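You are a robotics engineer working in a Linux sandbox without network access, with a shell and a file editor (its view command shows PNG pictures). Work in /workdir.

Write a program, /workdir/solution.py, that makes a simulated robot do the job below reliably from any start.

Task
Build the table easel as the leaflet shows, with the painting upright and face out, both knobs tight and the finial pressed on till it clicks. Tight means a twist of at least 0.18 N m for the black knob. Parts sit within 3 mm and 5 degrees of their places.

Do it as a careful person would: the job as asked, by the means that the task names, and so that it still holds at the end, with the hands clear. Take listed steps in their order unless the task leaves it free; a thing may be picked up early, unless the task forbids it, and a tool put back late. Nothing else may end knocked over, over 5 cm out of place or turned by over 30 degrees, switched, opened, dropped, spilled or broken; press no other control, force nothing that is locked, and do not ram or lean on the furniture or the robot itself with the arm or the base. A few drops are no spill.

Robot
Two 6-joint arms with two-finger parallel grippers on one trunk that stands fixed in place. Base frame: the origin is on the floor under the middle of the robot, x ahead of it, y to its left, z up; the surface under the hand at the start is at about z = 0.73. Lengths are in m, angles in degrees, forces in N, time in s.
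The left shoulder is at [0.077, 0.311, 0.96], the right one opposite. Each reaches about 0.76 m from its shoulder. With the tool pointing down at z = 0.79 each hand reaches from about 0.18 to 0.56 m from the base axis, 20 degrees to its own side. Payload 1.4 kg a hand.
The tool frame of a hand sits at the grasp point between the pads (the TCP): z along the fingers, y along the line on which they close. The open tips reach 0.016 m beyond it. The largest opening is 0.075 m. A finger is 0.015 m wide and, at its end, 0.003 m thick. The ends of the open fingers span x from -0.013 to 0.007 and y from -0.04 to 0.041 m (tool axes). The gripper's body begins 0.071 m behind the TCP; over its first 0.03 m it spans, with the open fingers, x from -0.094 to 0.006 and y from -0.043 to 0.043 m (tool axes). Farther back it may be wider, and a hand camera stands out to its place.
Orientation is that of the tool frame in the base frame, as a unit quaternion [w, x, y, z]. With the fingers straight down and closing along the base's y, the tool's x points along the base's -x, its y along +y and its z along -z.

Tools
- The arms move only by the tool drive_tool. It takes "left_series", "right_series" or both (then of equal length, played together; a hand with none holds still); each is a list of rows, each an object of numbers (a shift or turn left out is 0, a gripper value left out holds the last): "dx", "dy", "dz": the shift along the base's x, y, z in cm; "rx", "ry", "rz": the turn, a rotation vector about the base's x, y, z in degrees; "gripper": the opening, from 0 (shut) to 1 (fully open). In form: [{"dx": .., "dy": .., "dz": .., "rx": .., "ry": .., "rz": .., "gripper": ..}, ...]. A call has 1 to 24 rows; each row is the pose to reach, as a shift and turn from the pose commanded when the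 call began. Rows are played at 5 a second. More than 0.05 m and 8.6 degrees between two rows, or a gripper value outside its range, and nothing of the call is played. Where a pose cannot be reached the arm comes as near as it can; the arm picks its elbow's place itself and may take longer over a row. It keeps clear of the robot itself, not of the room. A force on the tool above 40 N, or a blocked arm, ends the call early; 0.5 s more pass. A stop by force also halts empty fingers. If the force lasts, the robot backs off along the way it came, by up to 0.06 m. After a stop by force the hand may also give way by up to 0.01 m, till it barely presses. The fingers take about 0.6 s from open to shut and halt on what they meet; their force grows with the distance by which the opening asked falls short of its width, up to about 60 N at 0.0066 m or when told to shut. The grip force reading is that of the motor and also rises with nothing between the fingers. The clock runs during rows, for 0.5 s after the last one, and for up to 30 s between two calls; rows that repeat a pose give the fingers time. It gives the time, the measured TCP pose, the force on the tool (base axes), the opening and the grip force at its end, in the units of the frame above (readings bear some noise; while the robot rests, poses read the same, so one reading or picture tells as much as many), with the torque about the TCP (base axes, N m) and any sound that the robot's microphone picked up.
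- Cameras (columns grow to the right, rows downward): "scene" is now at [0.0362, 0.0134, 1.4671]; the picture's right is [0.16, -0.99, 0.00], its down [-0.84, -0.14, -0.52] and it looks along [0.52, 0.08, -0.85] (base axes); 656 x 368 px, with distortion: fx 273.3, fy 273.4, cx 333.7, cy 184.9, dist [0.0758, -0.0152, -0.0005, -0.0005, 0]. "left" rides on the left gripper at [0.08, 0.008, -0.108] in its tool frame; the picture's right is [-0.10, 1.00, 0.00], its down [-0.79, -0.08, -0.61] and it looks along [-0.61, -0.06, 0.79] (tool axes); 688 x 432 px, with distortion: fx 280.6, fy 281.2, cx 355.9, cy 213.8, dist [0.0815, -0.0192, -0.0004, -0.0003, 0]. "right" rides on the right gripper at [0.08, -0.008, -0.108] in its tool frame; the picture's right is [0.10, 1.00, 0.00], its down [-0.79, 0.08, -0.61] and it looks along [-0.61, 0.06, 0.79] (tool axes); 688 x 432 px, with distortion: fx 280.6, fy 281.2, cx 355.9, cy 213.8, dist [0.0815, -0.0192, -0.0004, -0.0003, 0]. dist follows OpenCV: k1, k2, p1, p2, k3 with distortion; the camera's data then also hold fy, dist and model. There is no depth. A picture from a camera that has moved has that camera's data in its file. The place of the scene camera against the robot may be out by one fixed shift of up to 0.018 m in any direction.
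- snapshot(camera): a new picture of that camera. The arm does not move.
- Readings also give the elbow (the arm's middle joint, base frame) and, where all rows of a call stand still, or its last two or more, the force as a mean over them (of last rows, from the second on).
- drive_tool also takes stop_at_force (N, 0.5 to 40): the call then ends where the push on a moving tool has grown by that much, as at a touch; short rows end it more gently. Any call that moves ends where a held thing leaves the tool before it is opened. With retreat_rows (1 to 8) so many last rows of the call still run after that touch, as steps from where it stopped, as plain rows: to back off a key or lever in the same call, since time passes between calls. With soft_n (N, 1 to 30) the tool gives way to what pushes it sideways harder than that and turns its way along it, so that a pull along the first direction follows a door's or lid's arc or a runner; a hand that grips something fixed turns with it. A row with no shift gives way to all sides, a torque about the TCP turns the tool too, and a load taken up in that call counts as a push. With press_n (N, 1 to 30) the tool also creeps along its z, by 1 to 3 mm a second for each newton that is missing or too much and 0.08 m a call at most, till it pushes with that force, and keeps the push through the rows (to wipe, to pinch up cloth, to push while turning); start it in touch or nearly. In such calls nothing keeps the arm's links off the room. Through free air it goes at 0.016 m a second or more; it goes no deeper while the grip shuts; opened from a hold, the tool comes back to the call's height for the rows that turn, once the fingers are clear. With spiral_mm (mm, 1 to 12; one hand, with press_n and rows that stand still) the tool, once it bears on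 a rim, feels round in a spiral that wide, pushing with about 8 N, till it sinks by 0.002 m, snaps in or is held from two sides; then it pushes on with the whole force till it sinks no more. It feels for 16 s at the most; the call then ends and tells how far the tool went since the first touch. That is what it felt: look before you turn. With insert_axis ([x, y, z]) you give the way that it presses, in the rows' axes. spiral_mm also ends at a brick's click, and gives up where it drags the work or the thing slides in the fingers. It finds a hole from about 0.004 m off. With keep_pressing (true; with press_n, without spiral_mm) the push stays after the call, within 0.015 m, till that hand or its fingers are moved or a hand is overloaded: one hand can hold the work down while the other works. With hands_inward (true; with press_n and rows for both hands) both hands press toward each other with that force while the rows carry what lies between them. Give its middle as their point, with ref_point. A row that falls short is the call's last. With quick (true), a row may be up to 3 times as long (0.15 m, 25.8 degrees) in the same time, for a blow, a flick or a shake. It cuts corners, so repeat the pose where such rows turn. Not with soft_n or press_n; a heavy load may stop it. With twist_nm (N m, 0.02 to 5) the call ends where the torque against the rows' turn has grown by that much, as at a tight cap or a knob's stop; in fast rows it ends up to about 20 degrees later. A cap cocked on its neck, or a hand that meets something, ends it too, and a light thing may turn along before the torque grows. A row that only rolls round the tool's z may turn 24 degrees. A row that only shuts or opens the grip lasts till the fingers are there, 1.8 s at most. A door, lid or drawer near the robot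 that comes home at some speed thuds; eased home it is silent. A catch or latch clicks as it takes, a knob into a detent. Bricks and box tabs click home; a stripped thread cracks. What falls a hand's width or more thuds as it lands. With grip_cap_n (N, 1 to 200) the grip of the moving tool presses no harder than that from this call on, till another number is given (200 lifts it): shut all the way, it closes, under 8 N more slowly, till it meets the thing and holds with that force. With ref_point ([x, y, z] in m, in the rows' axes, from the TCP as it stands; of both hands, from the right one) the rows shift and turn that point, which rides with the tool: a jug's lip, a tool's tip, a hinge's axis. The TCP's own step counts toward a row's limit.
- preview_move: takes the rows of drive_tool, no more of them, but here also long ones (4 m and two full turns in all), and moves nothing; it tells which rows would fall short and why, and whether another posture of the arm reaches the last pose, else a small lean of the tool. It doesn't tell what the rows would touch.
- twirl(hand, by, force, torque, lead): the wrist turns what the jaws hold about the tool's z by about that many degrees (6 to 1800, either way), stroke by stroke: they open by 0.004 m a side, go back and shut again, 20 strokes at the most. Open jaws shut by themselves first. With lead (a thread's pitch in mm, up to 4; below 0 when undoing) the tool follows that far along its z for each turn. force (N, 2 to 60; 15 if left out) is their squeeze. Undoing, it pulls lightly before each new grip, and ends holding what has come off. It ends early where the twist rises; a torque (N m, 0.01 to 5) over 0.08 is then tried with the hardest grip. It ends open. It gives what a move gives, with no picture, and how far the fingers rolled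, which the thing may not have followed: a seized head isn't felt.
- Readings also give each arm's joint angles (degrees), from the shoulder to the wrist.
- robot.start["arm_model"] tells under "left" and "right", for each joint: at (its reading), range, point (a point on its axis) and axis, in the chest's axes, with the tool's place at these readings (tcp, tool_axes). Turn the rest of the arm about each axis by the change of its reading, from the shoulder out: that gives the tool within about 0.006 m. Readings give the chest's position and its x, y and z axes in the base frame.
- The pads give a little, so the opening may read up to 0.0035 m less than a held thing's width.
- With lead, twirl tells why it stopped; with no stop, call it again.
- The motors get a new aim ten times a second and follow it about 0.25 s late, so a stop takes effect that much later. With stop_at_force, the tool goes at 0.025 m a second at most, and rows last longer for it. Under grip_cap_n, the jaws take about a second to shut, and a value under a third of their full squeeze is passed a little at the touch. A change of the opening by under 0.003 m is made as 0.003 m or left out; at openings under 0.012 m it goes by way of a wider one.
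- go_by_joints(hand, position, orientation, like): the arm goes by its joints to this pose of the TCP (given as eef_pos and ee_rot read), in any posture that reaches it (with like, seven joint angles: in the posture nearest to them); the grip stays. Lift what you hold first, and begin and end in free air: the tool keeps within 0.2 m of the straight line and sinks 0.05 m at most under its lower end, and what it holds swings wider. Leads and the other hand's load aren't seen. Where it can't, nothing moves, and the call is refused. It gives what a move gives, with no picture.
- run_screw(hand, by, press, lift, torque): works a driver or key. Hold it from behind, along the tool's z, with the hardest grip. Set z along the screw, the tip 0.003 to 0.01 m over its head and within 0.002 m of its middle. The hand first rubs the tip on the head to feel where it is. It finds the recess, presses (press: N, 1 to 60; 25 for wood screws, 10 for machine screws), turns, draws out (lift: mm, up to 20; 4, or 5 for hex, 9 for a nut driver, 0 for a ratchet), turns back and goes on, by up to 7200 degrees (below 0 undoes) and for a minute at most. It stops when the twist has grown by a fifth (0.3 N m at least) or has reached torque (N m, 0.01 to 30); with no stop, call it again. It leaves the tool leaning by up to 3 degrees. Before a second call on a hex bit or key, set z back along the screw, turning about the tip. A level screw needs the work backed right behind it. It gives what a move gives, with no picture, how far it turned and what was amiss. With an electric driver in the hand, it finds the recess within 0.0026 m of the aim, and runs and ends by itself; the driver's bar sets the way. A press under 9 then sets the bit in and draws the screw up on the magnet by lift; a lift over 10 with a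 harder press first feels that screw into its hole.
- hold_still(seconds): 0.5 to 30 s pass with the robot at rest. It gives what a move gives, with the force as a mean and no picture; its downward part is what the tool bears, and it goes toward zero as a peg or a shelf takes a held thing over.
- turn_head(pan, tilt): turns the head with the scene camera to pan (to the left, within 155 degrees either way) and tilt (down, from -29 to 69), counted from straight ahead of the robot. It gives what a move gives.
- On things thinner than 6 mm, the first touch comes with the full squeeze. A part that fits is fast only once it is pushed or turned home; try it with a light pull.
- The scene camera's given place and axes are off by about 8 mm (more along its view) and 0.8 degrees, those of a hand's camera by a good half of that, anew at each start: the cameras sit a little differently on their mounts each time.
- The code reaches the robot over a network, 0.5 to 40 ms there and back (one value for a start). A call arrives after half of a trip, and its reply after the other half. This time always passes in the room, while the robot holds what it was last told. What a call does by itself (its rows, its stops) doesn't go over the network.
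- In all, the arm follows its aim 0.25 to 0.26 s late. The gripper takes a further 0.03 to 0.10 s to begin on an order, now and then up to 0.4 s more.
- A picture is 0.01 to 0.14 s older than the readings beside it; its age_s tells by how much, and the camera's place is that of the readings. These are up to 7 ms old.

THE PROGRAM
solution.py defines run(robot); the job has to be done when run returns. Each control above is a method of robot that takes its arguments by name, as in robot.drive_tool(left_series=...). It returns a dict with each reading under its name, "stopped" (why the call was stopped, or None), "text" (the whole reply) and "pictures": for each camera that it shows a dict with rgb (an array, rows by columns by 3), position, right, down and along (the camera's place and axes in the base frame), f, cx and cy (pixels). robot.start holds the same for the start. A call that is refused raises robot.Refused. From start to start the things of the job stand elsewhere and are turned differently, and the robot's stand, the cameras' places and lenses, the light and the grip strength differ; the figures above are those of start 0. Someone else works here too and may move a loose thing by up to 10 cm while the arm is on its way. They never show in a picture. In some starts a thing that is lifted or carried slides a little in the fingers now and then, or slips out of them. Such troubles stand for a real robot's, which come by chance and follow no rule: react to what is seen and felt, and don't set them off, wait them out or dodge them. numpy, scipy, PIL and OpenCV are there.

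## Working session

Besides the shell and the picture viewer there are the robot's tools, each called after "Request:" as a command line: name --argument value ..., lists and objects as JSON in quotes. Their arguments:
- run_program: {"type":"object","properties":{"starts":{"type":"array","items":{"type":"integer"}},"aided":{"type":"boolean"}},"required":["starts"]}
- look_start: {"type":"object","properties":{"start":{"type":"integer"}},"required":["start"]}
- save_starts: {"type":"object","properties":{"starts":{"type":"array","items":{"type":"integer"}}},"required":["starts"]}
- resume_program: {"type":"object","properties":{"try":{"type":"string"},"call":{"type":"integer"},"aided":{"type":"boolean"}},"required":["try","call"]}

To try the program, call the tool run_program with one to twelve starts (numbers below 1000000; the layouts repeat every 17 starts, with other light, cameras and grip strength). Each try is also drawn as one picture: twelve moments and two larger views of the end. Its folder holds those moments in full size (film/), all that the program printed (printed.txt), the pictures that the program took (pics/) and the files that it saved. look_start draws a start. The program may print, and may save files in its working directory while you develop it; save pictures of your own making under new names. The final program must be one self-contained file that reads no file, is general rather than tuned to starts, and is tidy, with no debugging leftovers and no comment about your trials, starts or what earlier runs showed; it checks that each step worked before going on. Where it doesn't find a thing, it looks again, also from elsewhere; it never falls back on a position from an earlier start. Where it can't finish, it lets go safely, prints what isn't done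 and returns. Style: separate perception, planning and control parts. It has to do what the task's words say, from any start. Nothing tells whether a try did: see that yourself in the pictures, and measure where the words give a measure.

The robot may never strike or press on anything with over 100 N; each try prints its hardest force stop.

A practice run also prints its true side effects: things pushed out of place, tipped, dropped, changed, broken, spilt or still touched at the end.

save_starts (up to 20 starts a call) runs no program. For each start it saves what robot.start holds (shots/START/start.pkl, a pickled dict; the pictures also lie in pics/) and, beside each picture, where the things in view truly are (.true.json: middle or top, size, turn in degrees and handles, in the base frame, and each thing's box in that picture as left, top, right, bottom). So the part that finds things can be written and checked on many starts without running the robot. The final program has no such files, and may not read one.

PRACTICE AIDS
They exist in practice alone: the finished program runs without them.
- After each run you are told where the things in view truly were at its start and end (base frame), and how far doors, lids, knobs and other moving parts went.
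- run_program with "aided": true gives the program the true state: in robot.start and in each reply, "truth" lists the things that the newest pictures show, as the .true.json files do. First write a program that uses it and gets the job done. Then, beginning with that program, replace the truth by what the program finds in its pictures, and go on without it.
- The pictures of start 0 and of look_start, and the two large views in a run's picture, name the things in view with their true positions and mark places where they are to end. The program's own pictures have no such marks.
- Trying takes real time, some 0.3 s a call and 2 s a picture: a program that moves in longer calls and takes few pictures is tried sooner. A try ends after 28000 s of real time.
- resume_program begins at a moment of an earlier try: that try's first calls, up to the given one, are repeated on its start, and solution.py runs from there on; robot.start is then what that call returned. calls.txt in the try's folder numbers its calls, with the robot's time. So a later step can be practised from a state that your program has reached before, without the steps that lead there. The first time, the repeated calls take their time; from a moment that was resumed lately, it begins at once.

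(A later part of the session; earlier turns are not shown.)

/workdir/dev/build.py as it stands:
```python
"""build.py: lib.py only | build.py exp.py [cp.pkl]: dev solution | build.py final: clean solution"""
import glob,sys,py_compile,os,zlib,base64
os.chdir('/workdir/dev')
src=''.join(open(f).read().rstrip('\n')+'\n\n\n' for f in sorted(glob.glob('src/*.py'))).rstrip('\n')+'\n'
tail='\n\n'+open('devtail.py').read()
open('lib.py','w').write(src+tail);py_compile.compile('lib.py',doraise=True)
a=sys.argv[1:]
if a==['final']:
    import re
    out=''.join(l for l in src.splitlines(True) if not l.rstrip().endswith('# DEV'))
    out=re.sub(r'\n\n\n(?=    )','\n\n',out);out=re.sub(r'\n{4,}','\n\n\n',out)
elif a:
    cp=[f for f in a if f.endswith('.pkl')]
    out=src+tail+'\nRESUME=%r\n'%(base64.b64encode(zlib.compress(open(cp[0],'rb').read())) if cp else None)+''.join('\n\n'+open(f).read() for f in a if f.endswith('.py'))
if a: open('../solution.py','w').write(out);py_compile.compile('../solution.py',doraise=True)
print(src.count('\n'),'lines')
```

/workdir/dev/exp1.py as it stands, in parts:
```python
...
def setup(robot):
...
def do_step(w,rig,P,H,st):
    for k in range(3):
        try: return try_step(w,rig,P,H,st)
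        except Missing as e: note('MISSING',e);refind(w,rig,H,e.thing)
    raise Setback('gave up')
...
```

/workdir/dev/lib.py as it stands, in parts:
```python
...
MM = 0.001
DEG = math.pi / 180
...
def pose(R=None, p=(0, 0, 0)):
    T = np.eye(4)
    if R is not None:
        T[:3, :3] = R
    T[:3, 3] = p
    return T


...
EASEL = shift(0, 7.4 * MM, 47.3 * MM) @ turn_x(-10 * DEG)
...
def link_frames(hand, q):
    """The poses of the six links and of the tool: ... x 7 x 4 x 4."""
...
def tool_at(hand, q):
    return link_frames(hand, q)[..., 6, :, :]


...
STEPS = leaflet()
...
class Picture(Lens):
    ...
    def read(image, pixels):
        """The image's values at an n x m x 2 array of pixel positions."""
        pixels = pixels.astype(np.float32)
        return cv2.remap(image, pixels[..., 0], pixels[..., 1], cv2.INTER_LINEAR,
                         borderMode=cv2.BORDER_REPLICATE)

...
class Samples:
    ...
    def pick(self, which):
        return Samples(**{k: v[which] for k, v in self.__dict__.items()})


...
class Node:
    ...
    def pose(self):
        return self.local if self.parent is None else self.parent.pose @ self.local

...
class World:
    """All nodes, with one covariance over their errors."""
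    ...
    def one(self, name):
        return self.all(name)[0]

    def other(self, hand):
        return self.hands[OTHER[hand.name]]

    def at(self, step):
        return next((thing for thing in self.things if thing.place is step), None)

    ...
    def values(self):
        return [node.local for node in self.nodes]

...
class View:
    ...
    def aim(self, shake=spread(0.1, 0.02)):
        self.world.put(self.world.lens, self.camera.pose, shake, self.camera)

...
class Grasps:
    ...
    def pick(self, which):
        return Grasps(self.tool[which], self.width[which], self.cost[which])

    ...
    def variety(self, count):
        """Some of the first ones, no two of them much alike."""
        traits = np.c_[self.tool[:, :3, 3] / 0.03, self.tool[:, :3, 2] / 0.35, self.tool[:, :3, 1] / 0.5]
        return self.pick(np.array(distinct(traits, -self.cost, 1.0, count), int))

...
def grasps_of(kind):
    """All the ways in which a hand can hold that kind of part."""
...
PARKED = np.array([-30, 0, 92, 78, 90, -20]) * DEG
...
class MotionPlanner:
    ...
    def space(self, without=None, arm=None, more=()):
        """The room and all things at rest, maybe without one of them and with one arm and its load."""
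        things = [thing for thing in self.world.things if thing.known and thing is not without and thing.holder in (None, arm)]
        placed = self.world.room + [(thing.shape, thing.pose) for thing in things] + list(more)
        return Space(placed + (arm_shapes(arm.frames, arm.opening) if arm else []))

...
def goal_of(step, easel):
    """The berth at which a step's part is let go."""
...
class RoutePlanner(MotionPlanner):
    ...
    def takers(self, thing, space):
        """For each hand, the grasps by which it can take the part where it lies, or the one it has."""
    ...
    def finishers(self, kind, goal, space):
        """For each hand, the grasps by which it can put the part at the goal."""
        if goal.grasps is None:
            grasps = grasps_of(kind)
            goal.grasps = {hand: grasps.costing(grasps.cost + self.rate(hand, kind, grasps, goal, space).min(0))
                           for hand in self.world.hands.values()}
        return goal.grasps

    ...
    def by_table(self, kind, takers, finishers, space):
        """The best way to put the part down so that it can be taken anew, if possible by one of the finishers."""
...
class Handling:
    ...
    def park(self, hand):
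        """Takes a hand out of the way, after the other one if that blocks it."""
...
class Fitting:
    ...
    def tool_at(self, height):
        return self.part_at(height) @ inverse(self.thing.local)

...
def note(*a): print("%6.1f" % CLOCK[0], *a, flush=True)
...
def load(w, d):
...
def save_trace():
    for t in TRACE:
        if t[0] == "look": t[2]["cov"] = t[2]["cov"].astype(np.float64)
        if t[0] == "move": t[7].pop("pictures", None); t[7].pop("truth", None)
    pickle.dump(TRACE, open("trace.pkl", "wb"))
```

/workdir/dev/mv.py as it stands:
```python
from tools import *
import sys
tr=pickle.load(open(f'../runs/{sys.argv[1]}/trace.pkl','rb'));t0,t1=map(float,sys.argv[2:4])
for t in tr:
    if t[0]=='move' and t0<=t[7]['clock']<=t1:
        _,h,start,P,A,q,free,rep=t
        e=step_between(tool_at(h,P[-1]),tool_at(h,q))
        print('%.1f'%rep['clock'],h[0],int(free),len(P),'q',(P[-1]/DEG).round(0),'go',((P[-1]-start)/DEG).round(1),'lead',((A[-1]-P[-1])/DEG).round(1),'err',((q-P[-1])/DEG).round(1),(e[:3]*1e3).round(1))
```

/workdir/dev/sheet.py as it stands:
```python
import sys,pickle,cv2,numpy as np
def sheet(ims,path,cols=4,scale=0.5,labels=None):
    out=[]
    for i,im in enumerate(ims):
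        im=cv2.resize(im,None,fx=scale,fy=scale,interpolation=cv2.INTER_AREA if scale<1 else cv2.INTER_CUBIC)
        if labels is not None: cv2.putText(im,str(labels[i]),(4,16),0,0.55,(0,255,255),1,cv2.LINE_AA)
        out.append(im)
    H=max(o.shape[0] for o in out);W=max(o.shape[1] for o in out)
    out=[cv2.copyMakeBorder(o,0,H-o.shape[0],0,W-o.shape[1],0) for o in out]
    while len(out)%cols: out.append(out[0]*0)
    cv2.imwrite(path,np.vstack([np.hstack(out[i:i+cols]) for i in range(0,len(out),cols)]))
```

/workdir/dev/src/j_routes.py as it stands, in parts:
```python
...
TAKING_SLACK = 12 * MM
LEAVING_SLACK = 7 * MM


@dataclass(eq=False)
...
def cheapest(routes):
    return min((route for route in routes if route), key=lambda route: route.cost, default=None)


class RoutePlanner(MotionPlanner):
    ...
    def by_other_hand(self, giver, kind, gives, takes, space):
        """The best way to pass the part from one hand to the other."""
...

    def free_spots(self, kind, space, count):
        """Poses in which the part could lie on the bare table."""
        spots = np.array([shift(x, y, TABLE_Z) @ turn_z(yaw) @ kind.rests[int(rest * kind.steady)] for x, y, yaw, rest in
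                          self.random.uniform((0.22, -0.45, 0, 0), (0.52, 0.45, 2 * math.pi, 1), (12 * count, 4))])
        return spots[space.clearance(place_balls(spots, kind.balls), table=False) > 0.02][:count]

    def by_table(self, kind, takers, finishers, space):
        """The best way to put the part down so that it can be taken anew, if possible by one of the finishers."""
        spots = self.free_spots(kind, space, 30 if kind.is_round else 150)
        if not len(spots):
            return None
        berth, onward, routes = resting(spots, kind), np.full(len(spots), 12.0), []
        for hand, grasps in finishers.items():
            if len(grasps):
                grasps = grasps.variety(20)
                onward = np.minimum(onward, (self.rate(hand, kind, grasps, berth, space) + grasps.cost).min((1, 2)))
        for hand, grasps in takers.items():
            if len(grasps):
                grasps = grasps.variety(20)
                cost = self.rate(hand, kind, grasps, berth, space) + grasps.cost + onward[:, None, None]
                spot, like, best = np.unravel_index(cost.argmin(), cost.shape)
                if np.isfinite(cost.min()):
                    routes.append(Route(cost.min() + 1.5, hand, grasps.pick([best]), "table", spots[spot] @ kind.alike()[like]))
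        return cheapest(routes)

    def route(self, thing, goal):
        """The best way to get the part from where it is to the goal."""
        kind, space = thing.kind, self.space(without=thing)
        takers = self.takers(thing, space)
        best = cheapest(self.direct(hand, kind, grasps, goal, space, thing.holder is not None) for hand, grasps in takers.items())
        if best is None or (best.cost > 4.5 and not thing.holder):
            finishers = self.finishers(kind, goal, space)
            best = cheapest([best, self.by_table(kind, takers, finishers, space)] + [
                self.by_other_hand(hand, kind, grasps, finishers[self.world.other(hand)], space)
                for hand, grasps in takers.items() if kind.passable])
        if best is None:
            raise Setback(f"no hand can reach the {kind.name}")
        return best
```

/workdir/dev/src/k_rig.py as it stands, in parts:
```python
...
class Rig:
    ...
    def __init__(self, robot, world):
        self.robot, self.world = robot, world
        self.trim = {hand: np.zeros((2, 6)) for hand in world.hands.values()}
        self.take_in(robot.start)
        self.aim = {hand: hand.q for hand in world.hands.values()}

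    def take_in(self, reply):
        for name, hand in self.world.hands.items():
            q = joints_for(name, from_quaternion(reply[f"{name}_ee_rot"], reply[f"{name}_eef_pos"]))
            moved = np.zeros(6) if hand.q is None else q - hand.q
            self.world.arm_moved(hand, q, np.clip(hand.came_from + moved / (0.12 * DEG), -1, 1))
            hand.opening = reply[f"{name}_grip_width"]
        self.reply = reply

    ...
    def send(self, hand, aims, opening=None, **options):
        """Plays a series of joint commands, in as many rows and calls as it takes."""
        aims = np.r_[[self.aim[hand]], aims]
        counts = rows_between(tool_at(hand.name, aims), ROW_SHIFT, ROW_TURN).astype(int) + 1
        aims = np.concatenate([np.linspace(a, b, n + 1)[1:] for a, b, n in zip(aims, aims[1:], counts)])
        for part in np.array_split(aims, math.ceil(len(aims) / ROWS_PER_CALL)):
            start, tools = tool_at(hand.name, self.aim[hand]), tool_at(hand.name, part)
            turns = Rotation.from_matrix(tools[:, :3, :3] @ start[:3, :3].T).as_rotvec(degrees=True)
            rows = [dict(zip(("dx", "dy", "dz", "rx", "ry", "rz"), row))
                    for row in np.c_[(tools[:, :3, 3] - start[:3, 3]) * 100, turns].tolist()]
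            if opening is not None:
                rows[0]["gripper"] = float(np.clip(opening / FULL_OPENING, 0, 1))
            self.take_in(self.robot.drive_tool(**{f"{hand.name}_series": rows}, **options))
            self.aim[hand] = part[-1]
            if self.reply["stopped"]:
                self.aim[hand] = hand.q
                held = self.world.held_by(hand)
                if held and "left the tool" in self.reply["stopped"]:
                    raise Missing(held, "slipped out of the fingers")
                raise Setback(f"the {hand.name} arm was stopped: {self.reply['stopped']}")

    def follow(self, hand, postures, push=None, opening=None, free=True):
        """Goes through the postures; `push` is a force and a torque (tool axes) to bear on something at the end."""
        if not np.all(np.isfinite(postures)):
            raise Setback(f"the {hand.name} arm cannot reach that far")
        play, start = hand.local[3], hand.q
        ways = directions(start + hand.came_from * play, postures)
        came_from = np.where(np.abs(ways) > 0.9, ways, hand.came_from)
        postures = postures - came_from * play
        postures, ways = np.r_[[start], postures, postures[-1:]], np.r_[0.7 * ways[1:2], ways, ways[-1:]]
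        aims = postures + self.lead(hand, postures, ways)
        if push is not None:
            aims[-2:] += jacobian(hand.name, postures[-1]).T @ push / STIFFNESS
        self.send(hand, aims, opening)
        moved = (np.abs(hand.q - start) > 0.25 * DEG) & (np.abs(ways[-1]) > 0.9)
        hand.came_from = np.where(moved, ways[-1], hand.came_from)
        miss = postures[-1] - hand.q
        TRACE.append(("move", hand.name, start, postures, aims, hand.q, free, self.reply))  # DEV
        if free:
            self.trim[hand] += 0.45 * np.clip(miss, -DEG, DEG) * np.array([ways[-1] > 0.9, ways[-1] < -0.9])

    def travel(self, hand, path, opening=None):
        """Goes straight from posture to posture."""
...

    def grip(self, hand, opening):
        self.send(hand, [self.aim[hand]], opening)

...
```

```bash
cd /workdir/dev; python - <<'EOF'
from tools import *
tr=pickle.load(open('../runs/015_start0/trace.pkl','rb'))
for t in tr:
    if t[0]=='move' and round(t[7]['clock'],1) in (236.0,242.8,383.1):
        print(t[7]['text']);print({k:v for k,v in t[7].items() if k not in('text',)}.keys())
        print(link_frames(t[1],t[5])[:,:3,3])
EOF
python mv.py 015_start0 360 400 | sed 's/  */ /g'
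```

```text
clock: 236.0
left_eef_pos: [0.308, -0.1583, 0.8992]
left_ee_rot: [0.398, 0.41, 0.715, -0.403]
left_wrist_force: [0.9, 0.2, 3.7]
left_torque: [0.16, -0.01, 0.06]
left_grip_width: 0.0212
left_finger_force: 59.7
left_joint angles: [55.0, 26.2, 0.0, 120.2, -34.2, 71.2, 8.0]
left_elbow: [0.1382, 0.1881, 1.197]
right_eef_pos: [0.322, -0.1998, 0.9572]
right_ee_rot: [0.212, -0.027, 0.93, 0.298]
right_wrist_force: [0.0, -2.6, 3.9]
right_torque: [0.07, 0.08, 0.12]
right_grip_width: 0.0283
right_finger_force: 0.0
right_joint angles: [0.6, -13.5, 0.0, 129.6, 36.2, 55.7, 6.0]
right_elbow: [0.0179, -0.3001, 1.2171]
right joints allow a turn about the tool's z of: [120.0, -130.0]
chest position: [-0.0001, -0.0001, 0.96]
chest axes: [[1.0, 0.0, 0.0], [0.0, 1.0, 0.0], [0.0, 0.0, 1.0]]
head pan, tilt: [9.3, 58.5]
dict_keys(['stopped', 'clock', 'left_eef_pos', 'left_ee_rot', 'left_wrist_force', 'left_torque', 'left_grip_width', 'left_finger_force', 'left_joint angles', 'left_elbow', 'right_eef_pos', 'right_ee_rot', 'right_wrist_force', 'right_torque', 'right_grip_width', 'right_finger_force', 'right_joint angles', 'right_elbow', "right joints allow a turn about the tool's z of", 'chest position', 'chest axes', 'head pan, tilt'])
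[[ 0.06 -0.3   0.96]
 [ 0.08 -0.3   0.96]
 [ 0.02 -0.3   1.22]
 [ 0.26 -0.3   1.16]
 [ 0.3  -0.3   1.1 ]
 [ 0.3  -0.3   1.1 ]
 [ 0.32 -0.2   0.96]]
clock: 242.8
left_eef_pos: [0.3077, -0.1579, 0.8984]
left_ee_rot: [0.397, 0.41, 0.715, -0.403]
left_wrist_force: [0.8, -1.0, 2.9]
left_torque: [0.12, -0.02, 0.06]
left_grip_width: 0.0212
left_finger_force: 60.2
left_joint angles: [55.0, 26.2, 0.0, 120.3, -34.2, 71.2, 8.1]
left_elbow: [0.1382, 0.1881, 1.197]
right_eef_pos: [0.3388, -0.1833, 0.9343]
right_ee_rot: [0.224, -0.024, 0.931, 0.288]
right_wrist_force: [3.6, -2.0, 2.4]
right_torque: [0.08, 0.07, 0.13]
right_grip_width: 0.0283
right_finger_force: 0.0
right_joint angles: [5.0, -9.7, 0.0, 132.4, 25.9, 59.3, 10.8]
right_elbow: [0.0351, -0.3021, 1.2199]
right joints allow a turn about the tool's z of: [110.0, -140.0]
chest position: [-0.0001, -0.0001, 0.96]
chest axes: [[1.0, 0.0, 0.0], [0.0, 1.0, 0.0], [0.0, 0.0, 1.0]]
head pan, tilt: [9.3, 58.5]
dict_keys(['stopped', 'clock', 'left_eef_pos', 'left_ee_rot', 'left_wrist_force', 'left_torque', 'left_grip_width', 'left_finger_force', 'left_joint angles', 'left_elbow', 'right_eef_pos', 'right_ee_rot', 'right_wrist_force', 'right_torque', 'right_grip_width', 'right_finger_force', 'right_joint angles', 'right_elbow', "right joints allow a turn about the tool's z of", 'chest position', 'chest axes', 'head pan, tilt'])
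[[ 0.06 -0.3   0.96]
 [ 0.08 -0.3   0.96]
 [ 0.04 -0.3   1.22]
 [ 0.27 -0.28  1.14]
 [ 0.31 -0.28  1.08]
 [ 0.31 -0.28  1.08]
 [ 0.34 -0.18  0.93]]
clock: 383.1
left_eef_pos: [0.2836, 0.4488, 1.0325]
left_ee_rot: [0.081, -0.088, 0.992, 0.04]
left_wrist_force: [0.3, -0.7, -4.7]
left_torque: [-0.03, -0.09, -0.07]
left_grip_width: 0.0166
left_finger_force: 0.0
left_joint angles: [-30.3, -0.3, 0.0, 92.1, 77.8, 90.2, -20.2]
left_elbow: [0.076, 0.309, 1.224]
right_eef_pos: [0.2895, 0.0693, 0.8182]
right_ee_rot: [-0.23, 0.75, -0.608, 0.125]
right_wrist_force: [2.4, 8.6, -2.2]
right_torque: [-0.08, -0.04, -0.11]
right_grip_width: 0.0085
right_finger_force: 59.7
right_joint angles: [69.6, 34.7, 0.0, 103.5, 20.1, 111.7, -36.6]
right_elbow: [0.119, -0.1411, 1.1769]
right joints allow a turn about the tool's z of: [160.0, -80.0]
chest position: [-0.0001, -0.0001, 0.96]
chest axes: [[1.0, 0.0, 0.0], [0.0, 1.0, 0.0], [0.0, 0.0, 1.0]]
head pan, tilt: [9.3, 58.5]
dict_keys(['stopped', 'clock', 'left_eef_pos', 'left_ee_rot', 'left_wrist_force', 'left_torque', 'left_grip_width', 'left_finger_force', 'left_joint angles', 'left_elbow', 'right_eef_pos', 'right_ee_rot', 'right_wrist_force', 'right_torque', 'right_grip_width', 'right_finger_force', 'right_joint angles', 'right_elbow', "right joints allow a turn about the tool's z of", 'chest position', 'chest axes', 'head pan, tilt'])
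[[ 0.06 -0.3   0.96]
 [ 0.07 -0.28  0.96]
 [ 0.12 -0.14  1.18]
 [ 0.19  0.05  1.03]
 [ 0.2   0.08  0.97]
 [ 0.2   0.08  0.97]
 [ 0.29  0.07  0.82]]
361.8 r 1 23 q [17. 58. 61. 66. 88. 20.] go [ -1. 8.9 -43. 79.3 53.3 -86.8] lead [-0.8 -0.2 -1.9 2.3 3.3 -1. ] err [-0.6 0.4 -2.5 1.4 0.8 0. ] [-7.3 -4.1 -7.3]
363.9 r 1 7 q [18. 59. 64. 63. 88. 20.] go [ 0.9 0.5 4.7 -4.5 -0.9 -0.1] lead [ 0.8 -0.3 0.8 1.5 -0.4 -0.9] err [ 0.2 0.2 -1.5 2. -1.2 -0.1] [ 2.6 4.2 -5.7]
365.9 r 1 7 q [18. 60. 65. 60. 88. 20.] go [ 0. 1. 3.1 -4.6 1.2 0.5] lead [ 0.1 -0.4 1.3 1.1 3. 0.2] err [-0.1 0.4 -1.6 1.9 0.3 -0.4] [-0.4 -1.8 -4.1]
367.6 r 1 6 q [18. 61. 66. 59. 88. 20.] go [-0. 0.2 2.4 -3.2 -0.5 0.4] lead [ 0. -0.6 1.7 0.6 0. 0.3] err [-0.1 0.1 -0.8 0.9 -0.7 -0.2] [ 0.4 1.3 -3. ]
369.2 r 1 5 q [17. 61. 66. 59. 88. 20.] go [-0.1 -0.1 0.8 -0.9 0.9 0.2] lead [-0.2 -2.8 2.1 0.2 2.8 0.4] err [-0.1 -0.1 -0.7 0.9 0. -0. ] [-0.8 -0.7 -3.7]
370.7 r 1 5 q [17. 61. 66. 59. 88. 20.] go [ 0.1 0. 0.7 -0.9 -0. 0. ] lead [ 0.4 -2.1 2.4 -0.2 1.5 -0.3] err [ 0.2 0. -0.7 0.9 -0.2 -0.1] [ 0.7 2.1 -2.8]
373.7 r 1 8 q [18. 58. 64. 64. 88. 20.] go [ 0. -3. -1.6 4.5 -0. -0. ] lead [ 0.1 -3.5 -1.4 1.9 1.6 -0.3] err [-0.1 1.1 -2.7 1.5 0. -0. ] [-4.6 1.2 -2.8]
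381.4 r 1 31 q [ 71. 35. 101. 21. 112. -36.] go [ 53.8 -24. 40.2 -45.3 23.9 -55.9] lead [ 0.7 -0.9 2.7 -0.7 2.9 -1. ] err [-0.4 0.4 -1. 1.9 0.7 0. ] [ 5. -2.8 -0.2]
383.1 r 1 6 q [ 70. 34. 104. 19. 111. -37.] go [-0.8 -1.7 3.6 -3.7 -1.2 -0.9] lead [-0.5 -3.6 3.2 -1.1 0.2 -1. ] err [-0.6 0.8 -0.3 1.2 0.3 0.2] [8. 1.6 4.2]
387.0 l 1 16 q [ 16. 31. 119. 19. 37. -29.] go [ 45.8 30.8 26.8 -58.4 -52.8 -9.2] lead [ 0.4 1.2 0.4 -1.2 -1. -0.5] err [-0.1 -0. -0.9 1. 0.1 -0.4] [-3.4 1. -2. ]
392.8 l 1 24 q [19. 44. 88. 69. 65. 64.] go [ 3.6 13.4 -29.6 48.4 27.2 93.6] lead [0.5 1.5 0.8 0.8 1. 0.7] err [ 0.1 -0. 0.6 -0.3 0.2 -0.1] [-0.4 2.1 2.8]
394.7 r 1 6 q [ 70. 34. 104. 20. 112. -37.] go [ 0.8 -0.8 0.3 -0.2 0.8 0. ] lead [ 0.9 -4. 3.3 -1.6 2.6 -0.2] err [ 0.3 0.8 -0.5 0.5 0.6 0.1] [0.4 2.2 2. ]
396.6 r 0 7 q [ 69. 32. 107. 18. 112. -38.] go [-1.9 -2.3 3.8 -2.7 -1.2 -1.3] lead [-0.3 -4.3 3.5 -1.8 0.1 -1.1] err [-0.1 0.2 -0.3 0.6 0.2 0.3] [1.9 0. 0.5]
398.7 r 0 7 q [ 66. 29. 114. 13. 111. -41.] go [-2.6 -3.2 6.8 -5.2 -1.3 -3.1] lead [-0.3 -4.3 3.5 -1.8 0.1 -1.1] err [ 0.1 0.1 -0.4 0.4 0.1 0.3] [-1.5 -0.1 -0.4]
```

```bash
cd /workdir/dev; cat > dbg2.py <<'EOF'
from tools import *
import sys
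w=load(World(),pickle.load(open('../runs/015_start0/cp0234.pkl','rb'))['world']);P=RoutePlanner(w)
st=STEPS[6];th=w.one('ledge');goal=goal_of(st,w.one('base').pose@EASEL);sp=P.space(without=th)
tk=P.takers(th,sp);fi=P.finishers(th.kind,goal,sp)
for name,d in(('take',tk),('fin',fi)):
    for h,g in d.items():
        print(name,h.name,len(g))
        g=g.variety(8) if len(g) else g
        for T,c,wd in zip(g.tool,g.cost,g.width): print('   %.1f'%c,wd,(T[:3,3]*1e3).round(),'z',T[:3,2].round(2),'y',T[:3,1].round(2))
print(P.by_table(th.kind,tk,fi,sp))
EOF
python dbg2.py; cat site2.py; cat rt1.py
```

```text
take left 128
   0.8 0.05 [-7. -8. 12.] z [ 0.61  0.   -0.79] y [-0.  1. -0.]
   0.9 0.05 [-25.  -8.  14.] z [ 0.26  0.   -0.97] y [-0.  1. -0.]
   1.3 0.05 [-27.  -8.  10.] z [ 0.79  0.   -0.61] y [-0.  1. -0.]
   1.5 0.05 [-46.  -8.  13.] z [ 0.5   0.   -0.87] y [-0.  1. -0.]
   1.5 0.05 [34. -8. 13.] z [ 0.5   0.   -0.87] y [-0.  1. -0.]
   2.1 0.05 [-45.  -8.  10.] z [ 0.  0. -1.] y [-0.  1. -0.]
   3.1 0.05 [-67.  -8.  19.] z [ 0.71  0.   -0.71] y [-0.  1. -0.]
take right 0
fin left 29
   0.8 0.0206 [  5. -31.  10.] z [0.13 0.99 0.  ] y [-0.  0. -1.]
   1.6 0.0206 [ 34. -31.  10.] z [0.26 0.97 0.  ] y [-0.  0. -1.]
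   1.7 0.0206 [-25. -30.  10.] z [0. 1. 0.] y [-0.  0. -1.]
   3.7 0.0206 [-60. -41.  10.] z [0. 1. 0.] y [-0.  0. -1.]
fin right 0
Route(cost=np.float64(16.870459119949228), hand=<lib.Hand object at 0x7f25b9c9dbe0>, grasp=Grasps(tool=array([[[-0.71, -0.  ,  0.71, -0.07],
        [-0.  ,  1.  ,  0.  , -0.01],
        [-0.71, -0.  , -0.71,  0.02],
        [ 0.  ,  0.  ,  0.  ,  1.  ]]]), width=array([0.05]), cost=array([3.11])), then='table', pose=array([[-0.28,  0.96,  0.  ,  0.25],
       [-0.96, -0.28,  0.  , -0.3 ],
       [ 0.  ,  0.  ,  1.  ,  0.73],
       [ 0.  ,  0.  ,  0.  ,  1.  ]]), next_grasp=None)
from tools import *
R={}
for f in glob.glob('/tmp/site0*.pkl'):R.update(pickle.load(open(f,'rb')))
import collections
print(collections.Counter(STEPS[len(r)].name if not np.isfinite(r[-1].min()) else 'ok' for r in R.values()))
def sc(r): return (-len(r)-np.isfinite(r[-1].min()),np.minimum(r.min(1),20).sum())
print(' '*20,' '.join('%-7s'%(s.name.split()[-1][:6]) for s in STEPS[1:]))
for k in sorted(R,key=lambda k:sc(R[k]))[:32]:
    print('%.2f %5.2f %3d %4.1f'%(*k,sc(R[k])[1]),' '.join('/'.join('%3.1f'%min(v,9.9) if np.isfinite(v) else ' - ' for v in row) for row in R[k]))
from tools import *
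import sys
s=int(sys.argv[1]);x,y,yaw=map(float,sys.argv[2:5])
w=truth_world(s);P=RoutePlanner(w);B=shift(x,y,TABLE_Z)@turn_z(yaw*DEG)
def desc(g): T=g.tool[0];return 'at%s z%s y%s'%((T[:3,3]*1e3).round(),T[:3,2].round(1),T[:3,1].round(1))
for st in STEPS:
    goal=goal_of(st,B@EASEL) if st.hosts else resting(B,st.kind);t0=time.time()
    t=next((t for t in w.all(st.kind.name) if t.known and not t.place),None)
    if t is None: continue
    try:
        r=P.route(t,goal);print('%-13s %.1fs cost %.1f %-5s %-10s'%(st.name,time.time()-t0,r.cost,r.hand.name,r.then),desc(r.grasp),'' if r.next_grasp is None else desc(r.next_grasp),r.pose[:3,3] if r.then!='goal' else '')
    except Setback as e: print(st.name,e)
    w.put(t,B@EASEL@st.place,spread(1,1));t.place=st
```

```bash
cd /workdir/dev; python - <<'EOF'
s=open('src/j_routes.py').read()
s=s.replace('''    def free_spots(self''','''    def there_and_back(self, hand, kind, gives, finishes, space):
        """A way to pass the part to the other hand, so that this one can take it anew."""
        between = grasps_of(kind).variety(40)
        for k in range(len(between) if len(gives) and len(finishes) else 0):
            back = self.by_other_hand(self.world.other(hand), kind, between.pick([k]), finishes, space)
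            there = back and self.by_other_hand(hand, kind, gives, between.pick([k]), space)
            if there:
                there.cost += back.cost
                return there

    def free_spots(self''')
s=s.replace('''                for hand, grasps in takers.items() if kind.passable])
''','''                for hand, grasps in takers.items() if kind.passable])
            if kind.passable and (best is None or best.cost > DEAD_END):
                best = cheapest([best] + [self.there_and_back(hand, kind, grasps, finishers[hand], space)
                                          for hand, grasps in takers.items()])
''')
s=s.replace("np.full(len(spots), 12.0)","np.full(len(spots), DEAD_END)")
s=s.replace("LEAVING_SLACK = 7 * MM\n","LEAVING_SLACK = 7 * MM\nDEAD_END = 12.0\n")
open('src/j_routes.py','w').write(s)

s=open('src/k_rig.py').read()
s=s.replace('''                self.aim[hand] = hand.q
                held =''','''                self.aim = {arm: arm.q for arm in self.aim}
                self.adrift = set(self.aim)
                held =''')
s=s.replace('''        self.aim = {hand: hand.q for hand in world.hands.values()}
''','''        self.aim = {hand: hand.q for hand in world.hands.values()}
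        self.adrift = set()
''')
s=s.replace('''            self.trim[hand] += 0.45 * np.clip(miss, -DEG, DEG) * np.array([ways[-1] > 0.9, ways[-1] < -0.9])
''','''            lesson = 0.35 * np.clip(miss, -0.7 * DEG, 0.7 * DEG) * np.array([ways[-1] > 0.9, ways[-1] < -0.9])
            self.trim[hand] = np.clip(self.trim[hand] + lesson, -0.8 * DEG, 0.8 * DEG)
''')
s=s.replace('''    def grip(self''','''    def resync(self, hand):
        """Makes the commanded pose known again after a stop. The arm must be in free air."""
        T = tool_at(hand.name, hand.q)
        x, y, z, w = Rotation.from_matrix(T[:3, :3]).as_quat()
        self.aim[hand] = hand.q
        self.take_in(self.robot.go_by_joints(hand=hand.name, position=T[:3, 3].tolist(), orientation=[w, x, y, z],
                                             like=list(self.reply[f"{hand.name}_joint angles"])))
        self.adrift.discard(hand)

    def grip(self''')
open('src/k_rig.py','w').write(s)
EOF
python build.py; cat >> dbg2.py <<'EOF'
t0=time.time();r=P.route(th,goal);print(time.time()-t0,r)
EOF
python dbg2.py | tail -12
cat > r2.py <<'EOF'
def run(robot):
    try:
        robot,w,rig,P,H=setup(robot)
        for h in w.hands.values(): H.park(h)
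        for h in w.hands.values():
            rig.trim[h]*=0
            q0=h.q.copy();rig.resync(h);note('resync',h.name,(h.q-q0)/DEG,rig.reply['text'][:400].replace('\n',' | '))
            q0=h.q.copy();rig.send(h,[rig.aim[h]]*2);note('null',(h.q-q0)/DEG)
            for d in (1,-1,1,-1):
                g=PARKED+d*np.array([5,5,5,-5,5,5])*DEG;rig.travel(h,[g]);note((h.q-g)/DEG)
        for st in STEPS[:12]:
            if not w.at(st): do_step(w,rig,P,H,st)
    except Exception: traceback.print_exc(file=__import__('sys').stdout)
    save_trace()
EOF
python build.py exp1.py r2.py ../runs/015_start0/cp0234.pkl
```

```text
2198 lines
       [ 0.  ,  0.  ,  1.  ,  0.73],
       [ 0.  ,  0.  ,  0.  ,  1.  ]]), next_grasp=None)
1.057990550994873 Route(cost=np.float64(11.246894746250746), hand=<lib.Hand object at 0x7fe89e039940>, grasp=Grasps(tool=array([[[-0.71, -0.  ,  0.71, -0.07],
        [-0.  ,  1.  ,  0.  , -0.01],
        [-0.71, -0.  , -0.71,  0.02],
        [ 0.  ,  0.  ,  0.  ,  1.  ]]]), width=array([0.05]), cost=array([3.11])), then='other hand', pose=array([[-0.66,  0.49, -0.57,  0.24],
       [-0.75, -0.41,  0.52, -0.07],
       [ 0.02,  0.77,  0.64,  1.05],
       [ 0.  ,  0.  ,  0.  ,  1.  ]]), next_grasp=Grasps(tool=array([[[ 0.87,  0.  , -0.5 ,  0.01],
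        [-0.5 , -0.  , -0.87, -0.03],
        [-0.  ,  1.  ,  0.  ,  0.01],
        [ 0.  ,  0.  ,  0.  ,  1.  ]]]), width=array([0.02]), cost=array([0.38])))
2198 lines
```

Request:
resume_program --try "015_start0" --call 234 --aided true

```text
start 0: the program ran to its end; ended at 382 s after 2 calls; force stops 0; side effects: none; picture: runs/016_start0/film.png
truly, at the start (base frame, m): easel base middle [0.535, 0.11, 0.756], turned -178.0 degrees; easel upright middle [0.531, 0.245, 0.752], turned -91.0 degrees; stop peg middle [0.433, -0.109, 0.749], turned -90.0 degrees; brass collar middle [0.539, -0.242, 0.74], turned -20.0 degrees; easel upright middle [0.532, 0.299, 0.752], turned -91.0 degrees; stop peg middle [0.433, -0.159, 0.749], turned -90.0 degrees; brass collar middle [0.565, -0.194, 0.74], turned -63.0 degrees; easel mast middle [0.534, 0.355, 0.752], turned -91.0 degrees; easel ledge middle [0.539, 0.519, 0.754], turned 26.0 degrees; top rail middle [0.529, 0.418, 0.751], turned -1.0 degrees; landscape painting middle [0.533, -0.309, 0.791], turned 180.0 degrees; canvas holder middle [0.63, -0.139, 0.746], turned 90.0 degrees; black knob middle [0.592, -0.267, 0.744], turned -49.0 degrees; black knob middle [0.436, -0.248, 0.744], turned -159.0 degrees; walnut finial middle [0.399, -0.396, 0.741], turned 69.0 degrees; red team shirt middle [0.516, -0.489, 0.765], its own corners (two of the hem, then the upper outer ends) [[0.436, -0.483, 0.732], [0.515, -0.463, 0.731], [0.534, -0.587, 0.731], [0.456, -0.416, 0.733]], the middle of its top edge [0.608, -0.541, 0.732], 18% lying open
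truly, at the end (base frame, m): easel base middle [0.345, -0.01, 0.756], turned -170.0 degrees; easel upright middle [0.414, -0.023, 0.869], turned -170.0 degrees; stop peg middle [0.424, -0.127, 0.749], turned -86.0 degrees; brass collar middle [0.538, -0.253, 0.74], turned -16.0 degrees; easel upright middle [0.555, 0.188, 0.748], turned -1.0 degrees; stop peg middle [0.427, -0.177, 0.749], turned -86.0 degrees; brass collar middle [0.561, -0.204, 0.74], turned -59.0 degrees; easel mast middle [0.349, -0.034, 0.87], turned -170.0 degrees; easel ledge middle [0.539, 0.519, 0.754], turned 26.0 degrees; top rail middle [0.529, 0.418, 0.751], turned -1.0 degrees; landscape painting middle [0.536, -0.321, 0.791], turned -177.0 degrees; canvas holder middle [0.623, -0.145, 0.746], turned 93.0 degrees; black knob middle [0.592, -0.275, 0.744], turned -46.0 degrees; black knob middle [0.435, -0.265, 0.744], turned -156.0 degrees; walnut finial middle [0.399, -0.396, 0.741], turned 69.0 degrees; fittings board middle [0.53, -0.221, 0.745], turned -86.0 degrees
Traceback (most recent call last):
  File "solution.py", line 2325, in run
    for h in w.hands.values(): H.park(h)
                               ~~~~~~^^^
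  File "solution.py", line 1963, in park
    self.rig.travel(mover, path)
    ~~~~~~~~~~~~~~~^^^^^^^^^^^^^
  File "solution.py", line 1900, in travel
    self.follow(hand, np.array(postures), opening=opening)
    ~~~~~~~~~~~^^^^^^^^^^^^^^^^^^^^^^^^^^^^^^^^^^^^^^^^^^^
  File "solution.py", line 1884, in follow
    self.send(hand, aims, opening)
    ~~~~~~~~~^^^^^^^^^^^^^^^^^^^^^
  File "solution.py", line 1862, in send
    self.take_in(self.robot.drive_tool(**{f"{hand.name}_series": rows}, **options))
                 ~~~~~~~~~~~~~~~~~~~~~^^^^^^^^^^^^^^^^^^^^^^^^^^^^^^^^^^^^^^^^^^^^
  File "solution.py", line 2229, in f
    r = getattr(s._r, k)(*a, **kw); s.count += 1; CLOCK[0] = r.get("clock", CLOCK[0])
Refused: row 1 steps farther than a row can; nothing moved
```

```bash
cd /workdir/runs; wc -l 015_start0/calls.txt 016_start0/calls.txt 012_start0/calls.txt; sed -n '1,3p;104,124p' 015_start0/calls.txt | cut -c1-200; tail -3 015_start0/calls.txt | cut -c1-200; echo; sed -n '104,124p' 016_start0/calls.txt | cut -c1-200;  tail -4 016_start0/calls.txt | cut -c1-200
```

```text
  234 015_start0/calls.txt
  235 016_start0/calls.txt
  130 012_start0/calls.txt
  599 total
1 2.8 s drive_tool
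2 2.8 s snapshot
3 7.2 s drive_tool
104 184.1 s drive_tool
105 184.1 s snapshot
106 184.2 s snapshot
107 189.8 s drive_tool
108 195.2 s drive_tool
109 195.3 s snapshot
110 197.2 s drive_tool
111 197.2 s snapshot
112 199.1 s drive_tool
113 200.8 s drive_tool
114 201.7 s drive_tool
115 203.8 s drive_tool
116 203.8 s snapshot
117 206.9 s drive_tool
118 207.8 s drive_tool
119 211.3 s drive_tool
120 211.3 s snapshot
121 211.3 s snapshot
122 211.3 s snapshot
123 215.2 s drive_tool
124 215.2 s snapshot
232 402.4 s drive_tool
233 402.4 s snapshot
234 402.7 s snapshot

104 184.1 s drive_tool
105 184.1 s snapshot
106 184.2 s snapshot
107 189.8 s drive_tool
108 195.2 s drive_tool
109 195.3 s snapshot
110 197.2 s drive_tool
111 197.2 s snapshot
112 199.1 s drive_tool
113 200.8 s drive_tool
114 201.7 s drive_tool
115 203.8 s drive_tool
116 203.8 s snapshot
117 208.0 s drive_tool
118 208.9 s drive_tool
119 211.6 s drive_tool
120 211.6 s snapshot
121 211.7 s snapshot
122 211.7 s snapshot
123 215.6 s drive_tool
124 215.6 s snapshot
232 378.0 s drive_tool
233 378.0 s snapshot
234 378.2 s snapshot
235 381.8 s drive_tool
```

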